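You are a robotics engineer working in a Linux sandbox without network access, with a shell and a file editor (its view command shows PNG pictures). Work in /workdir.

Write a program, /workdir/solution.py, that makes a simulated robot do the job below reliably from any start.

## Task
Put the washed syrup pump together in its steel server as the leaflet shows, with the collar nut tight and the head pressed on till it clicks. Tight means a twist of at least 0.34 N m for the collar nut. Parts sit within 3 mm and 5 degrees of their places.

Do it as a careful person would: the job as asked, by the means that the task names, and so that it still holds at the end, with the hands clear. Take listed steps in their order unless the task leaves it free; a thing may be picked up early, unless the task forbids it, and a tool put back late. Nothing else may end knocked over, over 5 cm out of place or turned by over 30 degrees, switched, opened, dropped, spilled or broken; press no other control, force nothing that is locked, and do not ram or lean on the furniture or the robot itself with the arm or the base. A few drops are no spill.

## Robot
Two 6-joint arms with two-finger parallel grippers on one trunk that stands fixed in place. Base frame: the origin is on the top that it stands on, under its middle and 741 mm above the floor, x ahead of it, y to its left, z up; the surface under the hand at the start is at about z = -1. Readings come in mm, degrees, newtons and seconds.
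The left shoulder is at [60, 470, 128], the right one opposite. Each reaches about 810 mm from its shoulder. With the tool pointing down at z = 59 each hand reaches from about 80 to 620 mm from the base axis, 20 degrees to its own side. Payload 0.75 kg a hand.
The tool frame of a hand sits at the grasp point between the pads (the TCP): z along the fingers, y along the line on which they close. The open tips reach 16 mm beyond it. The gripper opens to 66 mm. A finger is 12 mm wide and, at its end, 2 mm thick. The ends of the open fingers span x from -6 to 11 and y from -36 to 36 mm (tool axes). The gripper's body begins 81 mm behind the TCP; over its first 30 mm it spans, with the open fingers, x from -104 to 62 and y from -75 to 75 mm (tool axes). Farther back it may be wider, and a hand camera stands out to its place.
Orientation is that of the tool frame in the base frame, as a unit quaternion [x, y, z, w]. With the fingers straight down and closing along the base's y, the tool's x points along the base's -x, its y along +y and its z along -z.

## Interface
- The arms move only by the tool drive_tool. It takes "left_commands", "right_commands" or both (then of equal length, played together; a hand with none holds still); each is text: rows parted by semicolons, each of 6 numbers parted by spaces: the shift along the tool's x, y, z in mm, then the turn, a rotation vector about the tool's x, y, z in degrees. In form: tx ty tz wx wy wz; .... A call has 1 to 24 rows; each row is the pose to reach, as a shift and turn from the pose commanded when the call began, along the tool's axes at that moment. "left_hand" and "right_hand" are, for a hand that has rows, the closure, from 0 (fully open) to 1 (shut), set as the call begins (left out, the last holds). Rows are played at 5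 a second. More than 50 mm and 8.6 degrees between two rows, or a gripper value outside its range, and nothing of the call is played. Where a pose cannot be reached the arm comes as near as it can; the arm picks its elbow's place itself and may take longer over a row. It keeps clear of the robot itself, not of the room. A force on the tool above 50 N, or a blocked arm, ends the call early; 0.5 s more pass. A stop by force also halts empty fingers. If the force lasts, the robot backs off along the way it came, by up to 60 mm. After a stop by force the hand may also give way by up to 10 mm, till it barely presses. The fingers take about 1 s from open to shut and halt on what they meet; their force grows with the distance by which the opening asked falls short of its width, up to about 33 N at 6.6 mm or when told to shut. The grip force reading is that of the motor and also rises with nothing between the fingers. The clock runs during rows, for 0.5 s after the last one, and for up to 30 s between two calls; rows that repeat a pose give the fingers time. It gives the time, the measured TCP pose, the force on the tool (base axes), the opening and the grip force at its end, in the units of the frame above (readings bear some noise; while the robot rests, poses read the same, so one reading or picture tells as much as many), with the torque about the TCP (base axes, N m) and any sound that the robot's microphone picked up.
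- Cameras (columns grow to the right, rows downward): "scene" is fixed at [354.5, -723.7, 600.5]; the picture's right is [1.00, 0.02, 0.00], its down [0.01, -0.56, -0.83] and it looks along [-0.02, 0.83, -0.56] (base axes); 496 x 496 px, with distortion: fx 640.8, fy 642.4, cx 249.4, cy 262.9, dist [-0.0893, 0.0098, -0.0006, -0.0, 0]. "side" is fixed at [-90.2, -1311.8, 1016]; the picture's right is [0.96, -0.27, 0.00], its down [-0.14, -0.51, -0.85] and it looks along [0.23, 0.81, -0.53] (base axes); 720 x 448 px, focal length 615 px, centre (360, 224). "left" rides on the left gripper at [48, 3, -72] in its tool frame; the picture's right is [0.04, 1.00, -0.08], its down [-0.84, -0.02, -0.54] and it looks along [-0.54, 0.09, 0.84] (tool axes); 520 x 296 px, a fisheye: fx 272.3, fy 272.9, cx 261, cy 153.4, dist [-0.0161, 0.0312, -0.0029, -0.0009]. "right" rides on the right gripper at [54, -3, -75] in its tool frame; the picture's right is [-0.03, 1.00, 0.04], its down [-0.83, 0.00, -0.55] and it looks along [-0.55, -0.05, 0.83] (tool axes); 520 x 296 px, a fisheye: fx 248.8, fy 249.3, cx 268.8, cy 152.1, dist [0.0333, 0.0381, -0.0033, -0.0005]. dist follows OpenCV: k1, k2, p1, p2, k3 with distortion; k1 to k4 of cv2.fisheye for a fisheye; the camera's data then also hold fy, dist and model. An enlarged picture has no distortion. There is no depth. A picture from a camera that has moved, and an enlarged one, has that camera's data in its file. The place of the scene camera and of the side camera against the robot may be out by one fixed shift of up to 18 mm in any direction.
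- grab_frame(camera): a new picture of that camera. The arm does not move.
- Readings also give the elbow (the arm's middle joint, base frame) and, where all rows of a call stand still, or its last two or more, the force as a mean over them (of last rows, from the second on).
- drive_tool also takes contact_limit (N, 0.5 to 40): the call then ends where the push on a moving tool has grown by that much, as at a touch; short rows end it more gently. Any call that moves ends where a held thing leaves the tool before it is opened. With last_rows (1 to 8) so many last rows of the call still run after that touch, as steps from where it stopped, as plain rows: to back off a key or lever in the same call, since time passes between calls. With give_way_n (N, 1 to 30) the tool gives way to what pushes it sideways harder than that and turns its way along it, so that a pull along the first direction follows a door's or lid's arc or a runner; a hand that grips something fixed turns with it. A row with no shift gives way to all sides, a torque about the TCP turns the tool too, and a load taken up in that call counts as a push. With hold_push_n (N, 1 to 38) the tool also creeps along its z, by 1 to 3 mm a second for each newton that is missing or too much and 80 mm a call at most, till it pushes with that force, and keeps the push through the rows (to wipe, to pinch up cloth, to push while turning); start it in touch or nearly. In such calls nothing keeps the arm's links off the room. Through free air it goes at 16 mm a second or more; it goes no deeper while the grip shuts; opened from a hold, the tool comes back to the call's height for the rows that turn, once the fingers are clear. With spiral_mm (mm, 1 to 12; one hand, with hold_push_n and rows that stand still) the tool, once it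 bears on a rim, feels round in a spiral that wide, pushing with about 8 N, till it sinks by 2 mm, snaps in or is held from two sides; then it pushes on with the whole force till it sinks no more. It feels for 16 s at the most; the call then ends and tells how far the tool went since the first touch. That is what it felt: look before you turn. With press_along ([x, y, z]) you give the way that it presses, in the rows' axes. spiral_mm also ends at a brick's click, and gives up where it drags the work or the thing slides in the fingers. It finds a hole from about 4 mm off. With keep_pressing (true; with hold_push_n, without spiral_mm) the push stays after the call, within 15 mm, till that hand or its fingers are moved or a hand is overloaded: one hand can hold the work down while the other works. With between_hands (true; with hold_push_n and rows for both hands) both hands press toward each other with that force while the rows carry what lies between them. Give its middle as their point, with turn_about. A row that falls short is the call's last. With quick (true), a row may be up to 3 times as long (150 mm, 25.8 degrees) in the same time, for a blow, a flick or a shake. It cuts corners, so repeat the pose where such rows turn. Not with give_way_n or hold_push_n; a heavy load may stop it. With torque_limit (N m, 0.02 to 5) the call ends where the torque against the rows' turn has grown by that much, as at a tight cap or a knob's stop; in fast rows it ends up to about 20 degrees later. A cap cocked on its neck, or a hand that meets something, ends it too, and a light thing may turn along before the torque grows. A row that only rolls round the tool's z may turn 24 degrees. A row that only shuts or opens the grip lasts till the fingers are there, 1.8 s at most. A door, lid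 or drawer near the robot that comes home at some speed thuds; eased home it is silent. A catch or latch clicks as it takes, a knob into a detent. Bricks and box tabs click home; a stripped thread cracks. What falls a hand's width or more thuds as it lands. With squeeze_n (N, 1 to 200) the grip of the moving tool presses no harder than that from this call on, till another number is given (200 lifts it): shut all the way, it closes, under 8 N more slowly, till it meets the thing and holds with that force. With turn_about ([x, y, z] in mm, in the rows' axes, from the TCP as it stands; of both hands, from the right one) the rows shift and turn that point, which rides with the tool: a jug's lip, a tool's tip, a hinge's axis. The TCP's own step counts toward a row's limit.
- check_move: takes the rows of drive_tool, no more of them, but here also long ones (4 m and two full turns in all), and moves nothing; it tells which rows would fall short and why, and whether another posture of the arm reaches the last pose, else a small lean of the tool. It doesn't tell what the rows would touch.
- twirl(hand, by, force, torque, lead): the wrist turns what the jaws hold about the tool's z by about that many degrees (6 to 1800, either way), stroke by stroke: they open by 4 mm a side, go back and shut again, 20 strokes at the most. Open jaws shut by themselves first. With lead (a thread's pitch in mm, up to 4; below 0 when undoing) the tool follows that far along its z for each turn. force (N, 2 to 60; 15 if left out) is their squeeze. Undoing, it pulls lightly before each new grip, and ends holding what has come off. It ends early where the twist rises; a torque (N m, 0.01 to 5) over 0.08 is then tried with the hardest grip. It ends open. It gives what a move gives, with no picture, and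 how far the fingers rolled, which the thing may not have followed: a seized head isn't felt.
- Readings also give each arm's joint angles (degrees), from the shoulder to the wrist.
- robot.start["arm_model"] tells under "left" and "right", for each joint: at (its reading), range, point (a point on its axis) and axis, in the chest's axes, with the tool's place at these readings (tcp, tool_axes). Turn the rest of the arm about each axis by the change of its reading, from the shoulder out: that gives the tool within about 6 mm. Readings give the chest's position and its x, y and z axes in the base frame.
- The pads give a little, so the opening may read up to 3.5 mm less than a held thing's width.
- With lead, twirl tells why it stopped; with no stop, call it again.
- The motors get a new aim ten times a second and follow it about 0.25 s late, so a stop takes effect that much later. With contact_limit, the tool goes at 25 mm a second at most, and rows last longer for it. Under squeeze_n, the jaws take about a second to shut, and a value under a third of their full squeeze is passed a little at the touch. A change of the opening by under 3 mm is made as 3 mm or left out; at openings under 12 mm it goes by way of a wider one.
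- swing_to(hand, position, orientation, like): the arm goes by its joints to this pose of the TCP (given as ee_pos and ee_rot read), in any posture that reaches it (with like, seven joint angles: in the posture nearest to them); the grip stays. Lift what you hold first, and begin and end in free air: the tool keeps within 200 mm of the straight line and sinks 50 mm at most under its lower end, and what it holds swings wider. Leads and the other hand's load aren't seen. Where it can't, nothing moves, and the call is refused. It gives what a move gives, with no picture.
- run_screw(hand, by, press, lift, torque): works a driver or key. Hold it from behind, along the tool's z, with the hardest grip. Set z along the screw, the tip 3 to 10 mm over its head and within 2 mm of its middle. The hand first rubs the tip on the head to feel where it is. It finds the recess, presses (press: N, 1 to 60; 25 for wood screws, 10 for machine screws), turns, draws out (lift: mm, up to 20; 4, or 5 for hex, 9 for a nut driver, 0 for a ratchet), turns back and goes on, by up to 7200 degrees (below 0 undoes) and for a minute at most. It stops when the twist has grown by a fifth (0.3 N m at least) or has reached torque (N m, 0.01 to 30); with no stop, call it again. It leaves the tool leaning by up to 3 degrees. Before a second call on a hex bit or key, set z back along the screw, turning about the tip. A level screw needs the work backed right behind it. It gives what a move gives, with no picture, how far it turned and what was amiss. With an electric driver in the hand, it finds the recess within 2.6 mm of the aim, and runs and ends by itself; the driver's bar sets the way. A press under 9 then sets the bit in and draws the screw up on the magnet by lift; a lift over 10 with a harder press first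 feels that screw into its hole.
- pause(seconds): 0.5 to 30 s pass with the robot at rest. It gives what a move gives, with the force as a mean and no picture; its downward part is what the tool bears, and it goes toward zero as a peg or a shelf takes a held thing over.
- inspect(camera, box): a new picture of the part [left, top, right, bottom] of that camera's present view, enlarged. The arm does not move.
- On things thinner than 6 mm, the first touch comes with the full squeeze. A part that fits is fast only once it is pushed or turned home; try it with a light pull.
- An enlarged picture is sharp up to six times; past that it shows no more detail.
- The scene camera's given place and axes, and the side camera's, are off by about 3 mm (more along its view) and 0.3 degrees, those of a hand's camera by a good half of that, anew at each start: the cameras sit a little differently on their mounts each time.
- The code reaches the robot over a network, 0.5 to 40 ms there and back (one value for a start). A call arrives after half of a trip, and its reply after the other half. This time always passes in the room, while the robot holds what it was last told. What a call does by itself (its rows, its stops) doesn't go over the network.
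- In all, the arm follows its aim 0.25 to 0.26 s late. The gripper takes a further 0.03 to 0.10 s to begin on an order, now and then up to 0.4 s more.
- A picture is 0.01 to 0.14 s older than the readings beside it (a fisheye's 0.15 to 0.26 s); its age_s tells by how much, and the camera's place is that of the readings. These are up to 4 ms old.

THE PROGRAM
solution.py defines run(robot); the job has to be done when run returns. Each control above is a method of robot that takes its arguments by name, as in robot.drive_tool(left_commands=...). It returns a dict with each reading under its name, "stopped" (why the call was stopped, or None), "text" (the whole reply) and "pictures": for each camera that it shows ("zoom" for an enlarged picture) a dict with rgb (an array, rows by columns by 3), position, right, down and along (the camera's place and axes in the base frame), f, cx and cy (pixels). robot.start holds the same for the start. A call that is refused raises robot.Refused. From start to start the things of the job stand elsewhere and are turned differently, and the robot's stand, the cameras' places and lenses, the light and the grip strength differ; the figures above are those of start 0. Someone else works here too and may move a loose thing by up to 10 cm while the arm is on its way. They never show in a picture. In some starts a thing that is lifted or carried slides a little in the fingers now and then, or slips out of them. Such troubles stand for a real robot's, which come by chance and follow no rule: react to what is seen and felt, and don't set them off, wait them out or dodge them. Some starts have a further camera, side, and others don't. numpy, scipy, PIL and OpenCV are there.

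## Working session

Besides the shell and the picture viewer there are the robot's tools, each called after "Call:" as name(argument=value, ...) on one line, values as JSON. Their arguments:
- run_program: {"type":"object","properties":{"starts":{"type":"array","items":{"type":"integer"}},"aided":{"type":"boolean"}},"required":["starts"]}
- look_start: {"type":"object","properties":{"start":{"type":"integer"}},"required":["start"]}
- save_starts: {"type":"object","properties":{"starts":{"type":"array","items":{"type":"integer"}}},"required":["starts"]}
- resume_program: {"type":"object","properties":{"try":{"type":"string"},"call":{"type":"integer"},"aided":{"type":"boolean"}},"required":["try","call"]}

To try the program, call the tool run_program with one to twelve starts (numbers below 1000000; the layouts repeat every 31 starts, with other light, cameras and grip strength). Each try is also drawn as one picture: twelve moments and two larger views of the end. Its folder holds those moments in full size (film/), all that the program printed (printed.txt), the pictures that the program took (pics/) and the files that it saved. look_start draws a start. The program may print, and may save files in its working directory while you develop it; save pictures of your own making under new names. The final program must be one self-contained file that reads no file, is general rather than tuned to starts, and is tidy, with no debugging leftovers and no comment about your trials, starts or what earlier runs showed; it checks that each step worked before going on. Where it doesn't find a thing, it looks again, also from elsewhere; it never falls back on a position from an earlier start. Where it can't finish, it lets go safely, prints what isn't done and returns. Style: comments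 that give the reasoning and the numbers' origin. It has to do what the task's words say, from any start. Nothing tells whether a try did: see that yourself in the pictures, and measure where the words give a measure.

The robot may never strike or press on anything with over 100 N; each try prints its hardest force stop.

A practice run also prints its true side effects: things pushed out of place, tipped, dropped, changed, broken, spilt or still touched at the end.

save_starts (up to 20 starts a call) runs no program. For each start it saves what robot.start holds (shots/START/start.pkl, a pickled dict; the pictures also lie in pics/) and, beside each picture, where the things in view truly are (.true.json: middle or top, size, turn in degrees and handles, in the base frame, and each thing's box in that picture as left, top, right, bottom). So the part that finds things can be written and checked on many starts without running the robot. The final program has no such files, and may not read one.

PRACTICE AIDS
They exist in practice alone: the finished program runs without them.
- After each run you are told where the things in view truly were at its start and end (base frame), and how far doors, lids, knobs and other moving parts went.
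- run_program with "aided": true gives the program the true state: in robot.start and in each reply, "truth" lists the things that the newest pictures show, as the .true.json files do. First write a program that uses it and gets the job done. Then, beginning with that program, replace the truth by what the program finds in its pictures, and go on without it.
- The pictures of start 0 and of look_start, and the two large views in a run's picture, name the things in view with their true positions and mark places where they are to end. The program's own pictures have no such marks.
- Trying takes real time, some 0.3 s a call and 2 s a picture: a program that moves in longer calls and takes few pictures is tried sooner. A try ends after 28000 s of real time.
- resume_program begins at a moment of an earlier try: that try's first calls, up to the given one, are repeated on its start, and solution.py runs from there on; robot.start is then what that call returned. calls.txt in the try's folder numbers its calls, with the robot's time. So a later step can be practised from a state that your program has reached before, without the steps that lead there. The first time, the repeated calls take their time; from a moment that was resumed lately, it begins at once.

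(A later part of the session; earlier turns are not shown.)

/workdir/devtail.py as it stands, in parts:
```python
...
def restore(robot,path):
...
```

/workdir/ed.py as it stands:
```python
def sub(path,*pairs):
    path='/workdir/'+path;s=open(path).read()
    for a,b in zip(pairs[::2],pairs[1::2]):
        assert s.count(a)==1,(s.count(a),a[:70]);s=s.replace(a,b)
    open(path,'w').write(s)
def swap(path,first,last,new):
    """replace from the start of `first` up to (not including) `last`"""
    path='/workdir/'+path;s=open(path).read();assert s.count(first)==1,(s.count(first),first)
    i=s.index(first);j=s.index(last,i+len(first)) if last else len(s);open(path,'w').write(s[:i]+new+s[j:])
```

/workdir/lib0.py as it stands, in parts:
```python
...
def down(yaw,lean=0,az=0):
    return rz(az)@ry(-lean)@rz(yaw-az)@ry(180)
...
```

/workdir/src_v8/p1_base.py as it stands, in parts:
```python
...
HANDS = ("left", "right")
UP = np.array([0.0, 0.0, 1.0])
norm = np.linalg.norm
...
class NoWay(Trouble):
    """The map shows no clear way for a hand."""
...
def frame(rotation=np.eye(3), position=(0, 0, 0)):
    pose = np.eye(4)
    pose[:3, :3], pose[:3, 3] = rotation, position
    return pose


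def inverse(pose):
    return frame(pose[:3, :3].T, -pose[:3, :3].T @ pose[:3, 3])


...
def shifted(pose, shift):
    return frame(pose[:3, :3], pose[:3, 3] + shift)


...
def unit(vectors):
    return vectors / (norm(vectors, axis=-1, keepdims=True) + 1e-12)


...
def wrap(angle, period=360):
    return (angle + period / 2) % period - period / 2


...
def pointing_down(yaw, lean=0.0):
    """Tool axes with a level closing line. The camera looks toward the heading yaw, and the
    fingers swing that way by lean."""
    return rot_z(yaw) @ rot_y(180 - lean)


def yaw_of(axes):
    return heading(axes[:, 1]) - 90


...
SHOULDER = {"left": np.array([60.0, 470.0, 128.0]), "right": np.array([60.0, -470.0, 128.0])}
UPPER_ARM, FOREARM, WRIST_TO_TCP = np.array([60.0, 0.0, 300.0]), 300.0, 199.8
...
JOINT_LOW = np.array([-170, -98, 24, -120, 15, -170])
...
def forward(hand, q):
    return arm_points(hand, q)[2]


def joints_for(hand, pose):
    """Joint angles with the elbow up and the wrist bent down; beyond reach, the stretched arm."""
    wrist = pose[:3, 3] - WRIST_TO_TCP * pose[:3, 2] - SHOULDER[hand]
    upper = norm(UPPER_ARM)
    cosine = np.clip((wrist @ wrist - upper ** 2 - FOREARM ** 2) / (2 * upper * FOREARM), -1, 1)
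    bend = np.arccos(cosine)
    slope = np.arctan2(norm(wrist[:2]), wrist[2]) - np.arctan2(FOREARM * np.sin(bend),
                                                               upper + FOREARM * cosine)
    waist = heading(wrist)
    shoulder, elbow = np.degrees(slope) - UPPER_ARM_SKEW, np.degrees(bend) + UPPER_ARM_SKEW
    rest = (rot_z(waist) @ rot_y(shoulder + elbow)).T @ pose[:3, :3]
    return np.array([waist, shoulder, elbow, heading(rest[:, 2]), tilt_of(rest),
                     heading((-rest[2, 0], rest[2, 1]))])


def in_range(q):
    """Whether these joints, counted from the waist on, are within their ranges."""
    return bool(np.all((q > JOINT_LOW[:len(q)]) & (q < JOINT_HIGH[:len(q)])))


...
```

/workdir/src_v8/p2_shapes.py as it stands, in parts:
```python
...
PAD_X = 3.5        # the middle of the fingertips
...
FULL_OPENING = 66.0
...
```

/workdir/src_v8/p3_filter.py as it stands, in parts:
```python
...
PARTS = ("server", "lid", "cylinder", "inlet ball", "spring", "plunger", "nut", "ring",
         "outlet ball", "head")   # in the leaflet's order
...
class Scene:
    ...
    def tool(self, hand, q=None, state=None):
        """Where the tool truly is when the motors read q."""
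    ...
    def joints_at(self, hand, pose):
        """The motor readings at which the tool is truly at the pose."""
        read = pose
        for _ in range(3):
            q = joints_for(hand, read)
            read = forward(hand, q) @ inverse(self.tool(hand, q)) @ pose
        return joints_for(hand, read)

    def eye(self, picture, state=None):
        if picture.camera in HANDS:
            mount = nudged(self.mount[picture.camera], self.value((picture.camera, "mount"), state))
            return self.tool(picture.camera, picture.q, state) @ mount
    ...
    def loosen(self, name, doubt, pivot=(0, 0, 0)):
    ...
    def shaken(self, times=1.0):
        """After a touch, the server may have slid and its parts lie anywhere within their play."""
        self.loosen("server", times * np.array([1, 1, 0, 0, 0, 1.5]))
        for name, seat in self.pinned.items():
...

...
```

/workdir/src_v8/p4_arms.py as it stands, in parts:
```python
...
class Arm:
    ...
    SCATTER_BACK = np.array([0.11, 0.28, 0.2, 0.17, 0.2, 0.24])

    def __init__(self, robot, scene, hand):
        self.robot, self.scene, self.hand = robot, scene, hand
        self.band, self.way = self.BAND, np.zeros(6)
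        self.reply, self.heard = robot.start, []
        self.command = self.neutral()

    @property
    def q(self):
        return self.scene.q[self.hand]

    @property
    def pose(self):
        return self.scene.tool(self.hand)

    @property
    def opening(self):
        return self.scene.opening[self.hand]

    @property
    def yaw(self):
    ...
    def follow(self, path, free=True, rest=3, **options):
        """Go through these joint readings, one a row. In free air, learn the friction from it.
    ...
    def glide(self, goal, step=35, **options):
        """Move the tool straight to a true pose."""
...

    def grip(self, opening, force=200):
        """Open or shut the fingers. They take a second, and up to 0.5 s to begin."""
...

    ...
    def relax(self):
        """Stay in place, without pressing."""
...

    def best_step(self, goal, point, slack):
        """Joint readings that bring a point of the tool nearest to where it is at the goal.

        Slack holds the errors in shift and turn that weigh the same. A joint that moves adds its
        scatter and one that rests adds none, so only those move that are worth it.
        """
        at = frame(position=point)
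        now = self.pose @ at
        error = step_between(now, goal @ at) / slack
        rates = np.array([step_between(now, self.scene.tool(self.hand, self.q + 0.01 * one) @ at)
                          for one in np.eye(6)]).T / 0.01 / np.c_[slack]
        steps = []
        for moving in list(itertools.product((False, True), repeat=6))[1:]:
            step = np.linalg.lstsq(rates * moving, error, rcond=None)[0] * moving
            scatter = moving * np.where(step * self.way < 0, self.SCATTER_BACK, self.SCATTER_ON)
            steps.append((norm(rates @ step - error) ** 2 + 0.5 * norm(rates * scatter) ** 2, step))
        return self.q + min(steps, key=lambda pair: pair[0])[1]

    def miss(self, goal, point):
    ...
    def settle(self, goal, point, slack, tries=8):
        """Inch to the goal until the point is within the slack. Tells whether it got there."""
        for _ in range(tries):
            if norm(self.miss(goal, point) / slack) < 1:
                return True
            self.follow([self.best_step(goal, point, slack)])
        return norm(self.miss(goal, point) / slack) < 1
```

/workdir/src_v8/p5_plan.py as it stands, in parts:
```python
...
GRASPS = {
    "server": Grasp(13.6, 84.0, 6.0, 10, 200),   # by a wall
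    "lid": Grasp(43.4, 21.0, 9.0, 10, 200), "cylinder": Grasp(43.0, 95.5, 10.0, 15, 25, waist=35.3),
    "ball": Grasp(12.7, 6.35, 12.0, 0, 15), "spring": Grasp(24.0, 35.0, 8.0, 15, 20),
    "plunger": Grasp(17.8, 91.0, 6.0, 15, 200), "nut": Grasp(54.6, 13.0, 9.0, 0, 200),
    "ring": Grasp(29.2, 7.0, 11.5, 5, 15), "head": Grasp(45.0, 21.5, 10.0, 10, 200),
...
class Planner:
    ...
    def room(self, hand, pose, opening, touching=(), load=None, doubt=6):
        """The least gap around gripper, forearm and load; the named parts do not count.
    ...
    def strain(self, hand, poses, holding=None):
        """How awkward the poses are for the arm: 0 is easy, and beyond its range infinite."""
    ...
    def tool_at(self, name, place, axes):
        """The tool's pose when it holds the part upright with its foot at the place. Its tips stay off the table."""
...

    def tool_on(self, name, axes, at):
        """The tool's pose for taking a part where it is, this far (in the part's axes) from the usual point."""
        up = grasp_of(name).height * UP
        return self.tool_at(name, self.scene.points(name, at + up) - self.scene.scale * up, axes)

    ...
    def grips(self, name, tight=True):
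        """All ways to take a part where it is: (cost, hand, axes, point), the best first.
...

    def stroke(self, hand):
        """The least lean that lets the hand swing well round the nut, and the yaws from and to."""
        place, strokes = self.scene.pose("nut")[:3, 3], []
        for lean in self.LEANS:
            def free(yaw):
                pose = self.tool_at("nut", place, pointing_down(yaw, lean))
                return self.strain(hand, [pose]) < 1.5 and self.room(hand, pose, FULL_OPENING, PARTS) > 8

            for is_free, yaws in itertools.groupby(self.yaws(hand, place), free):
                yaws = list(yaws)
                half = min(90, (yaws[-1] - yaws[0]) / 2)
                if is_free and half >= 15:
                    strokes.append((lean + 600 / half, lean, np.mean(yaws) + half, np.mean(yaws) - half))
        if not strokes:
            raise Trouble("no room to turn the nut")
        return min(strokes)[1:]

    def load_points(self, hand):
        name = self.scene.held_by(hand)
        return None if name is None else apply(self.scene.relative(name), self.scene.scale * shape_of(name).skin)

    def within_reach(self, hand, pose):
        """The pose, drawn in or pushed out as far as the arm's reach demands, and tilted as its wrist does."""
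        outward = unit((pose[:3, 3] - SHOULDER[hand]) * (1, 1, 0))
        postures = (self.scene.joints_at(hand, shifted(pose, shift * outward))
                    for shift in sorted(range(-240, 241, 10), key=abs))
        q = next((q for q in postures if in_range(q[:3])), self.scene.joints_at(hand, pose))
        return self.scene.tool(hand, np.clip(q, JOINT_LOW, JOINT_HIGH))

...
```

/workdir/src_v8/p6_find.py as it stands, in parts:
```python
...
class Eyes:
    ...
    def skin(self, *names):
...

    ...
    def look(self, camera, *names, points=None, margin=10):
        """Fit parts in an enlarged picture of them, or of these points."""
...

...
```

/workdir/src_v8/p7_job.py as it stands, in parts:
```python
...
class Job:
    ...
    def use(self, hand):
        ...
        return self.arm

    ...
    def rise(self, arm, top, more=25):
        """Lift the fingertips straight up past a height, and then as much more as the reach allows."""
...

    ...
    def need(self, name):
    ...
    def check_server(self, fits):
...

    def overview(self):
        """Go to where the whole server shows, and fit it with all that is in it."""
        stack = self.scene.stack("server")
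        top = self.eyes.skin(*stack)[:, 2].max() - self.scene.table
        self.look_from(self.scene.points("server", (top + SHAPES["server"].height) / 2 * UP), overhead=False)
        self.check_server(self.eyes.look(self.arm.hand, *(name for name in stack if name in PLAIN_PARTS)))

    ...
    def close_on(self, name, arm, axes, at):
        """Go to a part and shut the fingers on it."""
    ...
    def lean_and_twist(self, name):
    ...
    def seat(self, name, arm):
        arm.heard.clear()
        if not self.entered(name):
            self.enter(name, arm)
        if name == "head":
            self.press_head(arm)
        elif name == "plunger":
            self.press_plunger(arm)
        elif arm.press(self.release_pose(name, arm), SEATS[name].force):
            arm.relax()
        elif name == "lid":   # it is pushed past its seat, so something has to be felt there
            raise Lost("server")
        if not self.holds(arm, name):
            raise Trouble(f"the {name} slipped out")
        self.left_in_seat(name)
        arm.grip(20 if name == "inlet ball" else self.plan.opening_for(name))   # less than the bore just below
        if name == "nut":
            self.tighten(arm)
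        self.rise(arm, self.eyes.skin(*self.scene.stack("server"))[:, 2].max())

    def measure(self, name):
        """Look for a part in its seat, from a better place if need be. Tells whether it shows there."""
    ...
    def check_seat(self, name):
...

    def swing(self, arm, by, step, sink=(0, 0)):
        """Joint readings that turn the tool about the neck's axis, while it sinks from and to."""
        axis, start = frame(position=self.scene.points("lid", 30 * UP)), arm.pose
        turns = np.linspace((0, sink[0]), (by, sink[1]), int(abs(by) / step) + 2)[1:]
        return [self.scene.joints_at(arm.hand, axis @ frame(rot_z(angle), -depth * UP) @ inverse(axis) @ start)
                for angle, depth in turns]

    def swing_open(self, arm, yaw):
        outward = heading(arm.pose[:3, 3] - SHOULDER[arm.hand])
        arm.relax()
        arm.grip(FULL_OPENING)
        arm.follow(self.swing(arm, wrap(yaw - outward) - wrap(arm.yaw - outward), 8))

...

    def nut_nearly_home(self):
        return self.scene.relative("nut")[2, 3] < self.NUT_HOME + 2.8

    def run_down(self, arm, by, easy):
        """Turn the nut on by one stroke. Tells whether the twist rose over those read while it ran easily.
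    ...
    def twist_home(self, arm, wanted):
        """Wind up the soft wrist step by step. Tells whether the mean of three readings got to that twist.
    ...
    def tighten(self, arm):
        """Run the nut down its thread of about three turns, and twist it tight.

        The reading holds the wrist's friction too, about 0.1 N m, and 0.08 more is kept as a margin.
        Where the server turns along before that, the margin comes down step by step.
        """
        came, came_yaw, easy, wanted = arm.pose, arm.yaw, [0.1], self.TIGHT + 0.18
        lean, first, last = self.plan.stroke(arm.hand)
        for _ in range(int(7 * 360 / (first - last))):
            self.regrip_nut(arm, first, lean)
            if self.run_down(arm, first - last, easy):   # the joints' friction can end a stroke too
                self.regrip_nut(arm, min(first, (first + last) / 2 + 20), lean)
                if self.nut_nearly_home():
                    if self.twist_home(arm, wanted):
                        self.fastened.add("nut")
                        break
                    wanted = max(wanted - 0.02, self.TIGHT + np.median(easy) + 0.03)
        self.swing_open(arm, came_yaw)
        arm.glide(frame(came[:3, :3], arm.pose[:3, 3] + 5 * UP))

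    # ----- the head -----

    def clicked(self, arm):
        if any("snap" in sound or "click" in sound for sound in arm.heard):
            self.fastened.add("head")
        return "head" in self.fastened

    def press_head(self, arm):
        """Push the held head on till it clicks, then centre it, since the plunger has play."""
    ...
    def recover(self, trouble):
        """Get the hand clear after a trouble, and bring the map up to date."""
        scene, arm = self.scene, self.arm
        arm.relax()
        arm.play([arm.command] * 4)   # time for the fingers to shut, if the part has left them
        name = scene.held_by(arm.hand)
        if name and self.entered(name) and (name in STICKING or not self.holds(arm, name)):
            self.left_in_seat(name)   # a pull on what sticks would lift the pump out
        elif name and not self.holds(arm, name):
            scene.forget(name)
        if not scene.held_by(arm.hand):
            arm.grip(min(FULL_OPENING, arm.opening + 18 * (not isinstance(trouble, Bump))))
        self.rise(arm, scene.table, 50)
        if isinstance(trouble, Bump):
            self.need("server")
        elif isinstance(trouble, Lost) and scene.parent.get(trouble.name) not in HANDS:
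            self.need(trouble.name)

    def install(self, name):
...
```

```bash
cd /workdir && cat ed.py && python3 - <<'E'
from ed import *
sub('src/p1_base.py','''def joints_for(hand, pose):
    """Joint angles with the elbow up and the wrist bent down; beyond reach, the stretched arm."""
    wrist = pose[:3, 3] - WRIST_TO_TCP * pose[:3, 2] - SHOULDER[hand]
    upper = norm(UPPER_ARM)
    cosine = np.clip((wrist @ wrist - upper ** 2 - FOREARM ** 2) / (2 * upper * FOREARM), -1, 1)
    bend = np.arccos(cosine)
    slope = np.arctan2(norm(wrist[:2]), wrist[2]) - np.arctan2(FOREARM * np.sin(bend),
                                                               upper + FOREARM * cosine)
''','''def joints_for(hand, pose, least_bend=0.0):
    """Joint angles with the elbow up and the wrist bent down. Beyond reach, the elbow keeps its least bend."""
    wrist = pose[:3, 3] - WRIST_TO_TCP * pose[:3, 2] - SHOULDER[hand]
    upper = norm(UPPER_ARM)
    cosine = np.clip((wrist @ wrist - upper ** 2 - FOREARM ** 2) / (2 * upper * FOREARM), -1, 1)
    bend = max(np.arccos(cosine), np.radians(least_bend))
    slope = np.arctan2(norm(wrist[:2]), wrist[2]) - np.arctan2(FOREARM * np.sin(bend),
                                                               upper + FOREARM * np.cos(bend))
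''')
sub('src/p3_filter.py','''        """The motor readings at which the tool is truly at the pose."""
        read = pose
        for _ in range(3):
            q = joints_for(hand, read)
            read = forward(hand, q) @ inverse(self.tool(hand, q)) @ pose
        return joints_for(hand, read)
''','''        """The motor readings at which the tool is truly at the pose.

        The elbow is never stretched, since it could come back bent the other way.
        """
        read = pose
        for _ in range(3):
            q = joints_for(hand, read)
            read = forward(hand, q) @ inverse(self.tool(hand, q)) @ pose
        return joints_for(hand, read, least_bend=9)
''')
sub('src/p4_arms.py','''        return self.q + min(steps, key=lambda pair: pair[0])[1]
''','''        step = min(steps, key=lambda pair: pair[0])[1]
        return self.q + step if abs(step).max() < 6 else self.scene.joints_at(self.hand, goal)   # rates hold nearby
''','''        """Inch to the goal until the point is within the slack. Tells whether it got there."""
''','''        """Inch to the goal until the point is within the slack. Tells whether it got there."""
        if self.scene.joints_at(self.hand, goal)[2] < JOINT_LOW[2] - 2:
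            raise NoWay(f"the {self.hand} hand does not reach")
''')
sub('src/p5_plan.py','''        """The least lean that lets the hand swing well round the nut, and the yaws from and to."""
        place, strokes = self.scene.pose("nut")[:3, 3], []
        for lean in self.LEANS:
            def free(yaw):
                pose = self.tool_at("nut", place, pointing_down(yaw, lean))
                return self.strain(hand, [pose]) < 1.5 and self.room(hand, pose, FULL_OPENING, PARTS) > 8
''','''        """The least lean that lets the hand swing well round the nut, and the yaws from and to.

        Some reach is kept in hand, since the server slides as it is twisted.
        """
        place, strokes = self.scene.pose("nut")[:3, 3], []
        slide = 6 * unit(place - SHOULDER[hand])
        for lean in self.LEANS:
            def free(yaw):
                pose = self.tool_at("nut", place, pointing_down(yaw, lean))
                return (self.strain(hand, [pose, shifted(pose, slide)]) < 1.5
                        and self.room(hand, pose, FULL_OPENING, PARTS) > 8)
''','''        q = next((q for q in postures if in_range(q[:3])), self.scene.joints_at(hand, pose))
''','''        spare = (0, 0, 6)   # at its limit the elbow is only 4 mm from full stretch
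        q = next((q for q in postures if in_range(q[:3] - spare)), self.scene.joints_at(hand, pose))
''')
E
cat > t68.py <<'E'
"""strokes for both hands at the ring checkpoint"""
exec(open('/workdir/t30.py').read())
for d in sorted(sum([glob.glob(f'/workdir/runs/{p}*/ck_ring.pkl') for p in sys.argv[1:]],[])):
    run=d.split('/')[-2]
    job=restore(None,run+'/ck_ring.pkl');out=[]
    if not hasattr(job.plan,'most_load'): job.plan.most_load=10.8
    t=time.process_time()
    for h in HANDS:
        try: out.append(np.round(job.plan.stroke(h)))
        except Trouble: out.append(None)
    old=[l.split(' stroke ')[1].strip() for l in open(f'/workdir/runs/{run}/dev.txt') if ' stroke ' in l]
    print(run,int(run.split('start')[1])%31,job.scene.pose('server')[:2,3].round(),*out,'old',old,f'{time.process_time()-t:.1f}s')
E
python3 t68.py 042 043 044 045 047
```

```text
def sub(path,*pairs):
    path='/workdir/'+path;s=open(path).read()
    for a,b in zip(pairs[::2],pairs[1::2]):
        assert s.count(a)==1,(s.count(a),a[:70]);s=s.replace(a,b)
    open(path,'w').write(s)
def swap(path,first,last,new):
    """replace from the start of `first` up to (not including) `last`"""
    path='/workdir/'+path;s=open(path).read();assert s.count(first)==1,(s.count(first),first)
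    i=s.index(first);j=s.index(last,i+len(first)) if last else len(s);open(path,'w').write(s[:i]+new+s[j:])
042_start101 8 [367.  28.] [   0.   35. -145.] [ 15. 118.  -2.] old ['right [ 10. 104.  14.]'] 0.6s
042_start105 12 [ 388. -161.] None [  0. 133. -47.] old ['right [  0. 133. -47.]'] 0.5s
042_start65 3 [407. -51.] [  32.  -11. -101.] [  0. 140. -40.] old ['right [  0. 140. -40.]'] 0.5s
042_start72 10 [ 390. -128.] [ 38. -46. -76.] [  0. 136. -44.] old ['right [  0. 136. -44.]'] 0.5s
042_start99 6 [ 423. -201.] None [  0. 127. -53.] old ['right [  0. 127. -53.]'] 0.5s
043_start124 0 [ 213. -219.] None [  0. 149. -31.] old ['right [  0. 149. -31.]'] 0.4s
043_start128 4 [467. 322.] [   0.   70. -110.] None old ['left [   0.   70. -110.]'] 0.5s
043_start131 7 [457. -24.] [ 32.  -6. -66.] [ 26.  63. -12.] old ['right [ 26.  63. -12.]'] 0.4s
043_start134 10 [ 390. -129.] [ 38. -46. -76.] [  0. 136. -44.] old ['right [  0. 136. -44.]'] 0.5s
043_start137 13 [434.  38.] [  5.  -4. -94.] [32. 99.  9.] old ['right [32. 99.  9.]'] 0.4s
043_start138 14 [420.  60.] [   0.   41. -139.] [ 38. 101.  11.] old ['left [   0.   41. -139.]'] 0.4s
043_start139 15 [363. 195.] [   0.   48. -132.] None old ['left [   0.   48. -132.]'] 0.4s
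043_start141 17 [439.  72.] [  32.   44. -106.] [38. 70. 25.] old ['left [  32.   43. -107.]'] 0.4s
043_start142 18 [369. 158.] [   0.   45. -135.] None old ['left [   0.   45. -135.]'] 0.4s
044_start158 3 [408. -53.] [  32.  -11. -101.] [  0. 140. -40.] old ['right [  0. 140. -40.]'] 0.4s
044_start160 5 [ 227. -410.] None [  0. 110. -70.] old ['right [  0. 115. -65.]'] 0.4s
044_start161 6 [ 426. -200.] None [  0. 126. -54.] old ['right [  0. 126. -54.]'] 0.4s
044_start163 8 [365.  29.] [   0.   35. -145.] [ 15. 119.  -1.] old ['right [ 15. 103.  13.]'] 0.5s
044_start164 9 [ 405. -167.] None [  0. 131. -49.] old ['right [  0. 131. -49.]'] 0.4s
044_start171 16 [392.  35.] [   0.   37. -143.] [ 20. 102.  12.] old ['left [   0.   37. -143.]'] 0.4s
044_start174 19 [404. -64.] [  32.  -12. -102.] [  0. 140. -40.] old ['right [  0. 140. -40.]'] 0.4s
045_start156 1 [365.  47.] [   0.   36. -144.] [ 20. 105.  15.] old ['left [   0.   36. -144.]'] 0.4s
045_start157 2 [ 459. -242.] None [ 32. 120. -60.] old ['right [ 32. 120. -60.]'] 0.4s
045_start190 4 [467. 320.] [   0.   70. -110.] None old ['left [   0.   70. -110.]'] 0.4s
045_start193 7 [468. -11.] [ 32.  -5. -65.] [26. 78.  3.] old ['right [ 20. 108. -12.]'] 0.3s
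045_start195 9 [ 401. -167.] None [  0. 132. -48.] old ['right [  0. 132. -48.]'] 0.4s
045_start197 11 [413. -99.] [ 38. -28. -88.] [  0. 136. -44.] old ['right [  0. 136. -44.]'] 0.4s
045_start198 12 [ 390. -161.] None [  0. 133. -47.] old ['right [  0. 133. -47.]'] 0.4s
047_start189 3 [408. -52.] [  32.  -11. -101.] [  0. 140. -40.] old ['right [  0. 140. -40.]'] 0.4s
047_start217 0 [ 213. -218.] None [  0. 149. -31.] old ['right [  0. 149. -31.]'] 0.5s
047_start224 7 [457. -26.] [ 32.  -6. -96.] [15. 48.  3.] old ['right [15. 48.  3.]'] 0.4s
047_start226 9 [ 404. -159.] None [  0. 132. -48.] old ['right [  0. 132. -48.]'] 0.5s
047_start227 10 [ 391. -125.] [ 38. -46. -76.] [  0. 136. -44.] old ['right [  0. 136. -44.]'] 0.5s
047_start230 13 [430. 142.] [   0.   48. -132.] None old ['right [32. 98.  8.]', 'left [   0.   49. -131.]'] 0.4s
047_start231 14 [422.  61.] [   0.   41. -139.] [ 38. 101.  11.] old ['left [   0.   41. -139.]'] 0.5s
047_start233 16 [392.  34.] [   0.   37. -143.] [ 20. 102.  12.] old ['left [   0.   37. -143.]'] 0.5s
047_start235 18 [369. 151.] [   0.   44. -136.] None old ['left [   0.   44. -136.]'] 0.4s
```

```bash
cd /workdir && python3 - <<'E'
from ed import *
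swap('src/p5_plan.py','''    def stroke(self, hand):''','''    def load_points(self, hand):''','''    def stroke(self, hand):
        """The least lean that lets the hand swing well round the nut, the middle yaw and the swing either way.

        Some reach is kept in hand, since the server slides as it is twisted.
        """
        place, strokes = self.scene.pose("nut")[:3, 3], []
        slide = 6 * unit(place - SHOULDER[hand])
        for lean in self.LEANS:
            def free(yaw):
                pose = self.tool_on("nut", pointing_down(yaw, lean))
                return (self.strain(hand, [pose, shifted(pose, slide)]) < 1.5
                        and self.room(hand, pose, FULL_OPENING, PARTS) > 8)

            for is_free, yaws in itertools.groupby(self.yaws(hand, place), free):
                yaws = list(yaws)
                half = min(90, (yaws[-1] - yaws[0]) / 2)
                if is_free and len(yaws) > 2:
                    strokes.append((lean + 600 / half, lean, np.mean(yaws), half))
        if not strokes:
            raise NoWay("no room to turn the nut")
        return min(strokes)[1:]

''')
sub('src/p5_plan.py','''    def tool_on(self, name, axes, at):''','''    def tool_on(self, name, axes, at=0):''')
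sub('src/p4_arms.py','''    @property
    def push(self):''','''    @property
    def lean(self):
        return lean_and_twist(inverse(self.pose))[0]

    @property
    def push(self):''')
swap('src/p7_job.py','''    def swing_open(self, arm, yaw):''','''    def nut_nearly_home(self):''','''    def swing_open(self, arm, stroke, angle):
        """Let the nut go and swing to this angle from the stroke's middle. That way is clear only at its lean."""
        lean, middle, half = stroke
        arm.relax()
        arm.grip(FULL_OPENING)
        if abs(arm.lean - lean) > 4:
            yaw = middle + np.clip(wrap(arm.yaw - middle), -half, half)
            arm.glide(self.plan.tool_on("nut", pointing_down(yaw, lean)))
        arm.follow(self.swing(arm, np.clip(angle, -half, half) - wrap(arm.yaw - middle), 8))

    def regrip_nut(self, arm, stroke, angle):
        lean, middle, _ = stroke
        self.swing_open(arm, stroke, angle)
        self.scene.shaken()
        self.scene.loosen("nut", [0.1, 0.1, 1, 0.2, 0.2, 0])
        self.check_server(self.eyes.look(arm.hand, "nut", margin=40))
        arm.settle(self.plan.tool_on("nut", pointing_down(middle + angle, lean)),
                   (PAD_X, 0, GRASPS["nut"].depth), np.array([0.8, 0.8, 1.5, 1, 1, 5]))
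        arm.grip(0)

''')
swap('src/p7_job.py','''        came, came_yaw, easy, wanted = arm.pose, arm.yaw, [0.1], self.TIGHT + 0.18''','''    # ----- the head -----''','''        came, easy, wanted, turned = arm.pose, [0.1], self.TIGHT + 0.18, 0
        while "nut" not in self.fastened and turned < 7 * 360:
            stroke = _, middle, half = self.plan.stroke(arm.hand)
            turned += 2 * half
            self.regrip_nut(arm, stroke, half)
            if self.run_down(arm, 2 * half, easy):   # the joints' friction can end a stroke too
                self.regrip_nut(arm, stroke, min(half, 20))
                if self.nut_nearly_home():
                    if self.twist_home(arm, wanted):
                        self.fastened.add("nut")
                    wanted = max(wanted - 0.02, self.TIGHT + np.median(easy) + 0.03)
        self.swing_open(arm, stroke, wrap(yaw_of(came) - middle))
        arm.glide(frame(came[:3, :3], arm.pose[:3, 3] + 5 * UP))

''')
E
grep -n "regrip_nut\|stroke" devtail.py mock.py full.py; cat full.py; cat build.py; python3 build.py full.py && time python3 mock.py 047_start230 2>&1 | tail -40
```

```text
devtail.py:107:_trace(Planner,'stroke',lambda s,a,r:np.round(r))
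devtail.py:112:_trace(Job,'regrip_nut',lambda s,a,r:_rel(s,'nut')+f" server {heading(s.scene.pose('server')[:,0]):.1f} open {s.arm.opening}")
mock.py:58:    print(path,'bad',m.bad,'t',round(time.time()-t),'relays',[l.split()[2][:3] for l in open('dev.txt') if 'set_down' in l],[l.strip().split(' ',2)[2] for l in open('dev.txt') if ' stroke' in l],[' '.join(l.split()[3:4]+l.split('twist')[1].replace('[','').split()[:1]) for l in open('dev.txt') if 'take lid' in l],job.plan.most_load)
_run=run
def run(robot): _run(Logged(robot))
import glob,sys
def core(): return ''.join(open(f).read() for f in sorted(glob.glob('/workdir/src/p*.py')))
open('/workdir/core.py','w').write(core())
if len(sys.argv)>1:
    tail='' if sys.argv[1]=='final' else '\n\n'+open('/workdir/devtail.py').read()+'\n'+open(sys.argv[1]).read()
    open('/workdir/solution.py','w').write(core()+tail)
DONE calls 565 cpu 278 z 88.0 off [0. 0.] tilt 0.0 yaw -0.0
047_start230 bad 0 t 280 relays [] ['right [38. 54. 45.]', 'right [38. 54. 45.]', 'right [38. 54. 45.]', 'right [38. 54. 45.]', 'right [38. 54. 45.]', 'right [38. 54. 45.]', 'right [38. 54. 45.]', 'right [38. 54. 45.]', 'right [38. 54. 45.]', 'right [38. 54. 45.]', 'right [38. 54. 45.]', 'right [38. 54. 45.]', 'right [38. 54. 45.]'] ['left 26.2'] 10.8
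real	4m40.366s
user	4m38.479s
sys	0m0.115s
```

```bash
cd /workdir && python3 - <<'E'
from ed import *
sub('src/p5_plan.py','''        """The least lean that lets the hand swing well round the nut, the middle yaw and the swing either way.

        Some reach is kept in hand, since the server slides as it is twisted.
        """
        place, strokes = self.scene.pose("nut")[:3, 3], []
''','''        """How the hand best swings round the nut: a cost, then the lean, the middle yaw and the swing either way.

        Some reach is kept in hand, since the server slides as it is twisted.
        """
        place, strokes = self.scene.pose("nut")[:3, 3], [(np.inf, 0, 0, 0)]
''','''        if not strokes:
            raise NoWay("no room to turn the nut")
        return min(strokes)[1:]
''','''        return min(strokes)
''')
sub('src/p7_job.py','''            stroke = _, middle, half = self.plan.stroke(arm.hand)
''','''            stroke = _, middle, half = self.plan.stroke(arm.hand)[1:]
            if not half:
                raise NoWay("no room to turn the nut")
''','''        if name == "nut":
            self.tighten(arm)
        self.rise(arm, self.eyes.skin(*self.scene.stack("server"))[:, 2].max())
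''','''        if name == "nut":
            self.hand_nut_over()
            self.tighten(self.arm)
        self.rise(self.arm, self.pump_top())
''','''    def swing(self, arm, by, step, sink=(0, 0)):''','''    def hand_nut_over(self):
        """Leave the nut to the other hand if that can turn it with much less lean."""
        cost = self.plan.stroke(self.arm.hand)[0]
        better = [hand for hand in HANDS if self.plan.stroke(hand)[0] < cost - 15]
        ways = better and [way for _, hand, *way in self.plan.grips("nut", tight=False) if hand in better]
        if ways:
            self.rise(self.arm, self.pump_top())
            self.close_on("nut", self.use(better[0]), *ways[0])

    def swing(self, arm, by, step, sink=(0, 0)):''','''    def overview(self):
        """Go to where the whole server shows, and fit it with all that is in it."""
        stack = self.scene.stack("server")
        top = self.eyes.skin(*stack)[:, 2].max() - self.scene.table
''','''    def pump_top(self):
        return self.eyes.skin(*self.scene.stack("server"))[:, 2].max()

    def overview(self):
        """Go to where the whole server shows, and fit it with all that is in it."""
        stack, top = self.scene.stack("server"), self.pump_top() - self.scene.table
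''','''        if isinstance(trouble, Bump):
            self.need("server")
        elif isinstance(trouble, Lost) and scene.parent.get(trouble.name) not in HANDS:
            self.need(trouble.name)
''','''        lost = trouble.name if isinstance(trouble, Lost) else "server" if isinstance(trouble, Bump) else None
        if lost in scene.stack("server")[1:]:
            self.need("server")
            self.check_seat(lost)
        elif lost and scene.parent.get(lost) not in HANDS:
            self.need(lost)
''')
E
python3 build.py full.py && (time python3 mock.py 044_start163 2>&1 | tail -4) ; grep -n -A3 'enter nut' /tmp/mock/dev.txt | head; grep -n 'stroke' /tmp/mock/dev.txt | head -5; df -h /workdir | tail -1
```

```text
DONE calls 537 cpu 128 z 88.0 off [0. 0.] tilt 0.0 yaw -0.0
044_start163 bad 0 t 128 relays [] ['right [31. 15. 51. 38.]', 'left [  7.   0. -54.  90.]', 'right [31. 15. 51. 38.]', 'left [  7.   0. -54.  90.]', 'left [  7.   0. -54.  90.]', 'left [  7.   0. -54.  90.]', 'left [  7.   0. -54.  90.]', 'left [  7.   0. -54.  90.]'] ['left 14.9'] 10.8
150:#295 enter nut  
151-#305 press firm False miss [-0.12 -0.12  0.39  0.04 -0.03  0.04] F [0, 0, 0] 
152-#306 stroke right [31. 15. 51. 38.] 
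153-#306 stroke left [  7.   0. -54.  90.] 
152:#306 stroke right [31. 15. 51. 38.] 
153:#306 stroke left [  7.   0. -54.  90.] 
154:#306 stroke right [31. 15. 51. 38.] 
158:#324 stroke left [  7.   0. -54.  90.] 
161:#335 stroke left [  7.   0. -54.  90.] 
/dev/vda        252G   18G   64G  22% /
real	2m9.402s
user	2m8.316s
sys	0m0.197s
```

```bash
cd /workdir && rm -rf src_v9 && cp -r src src_v9
```

```text
(no output)
```

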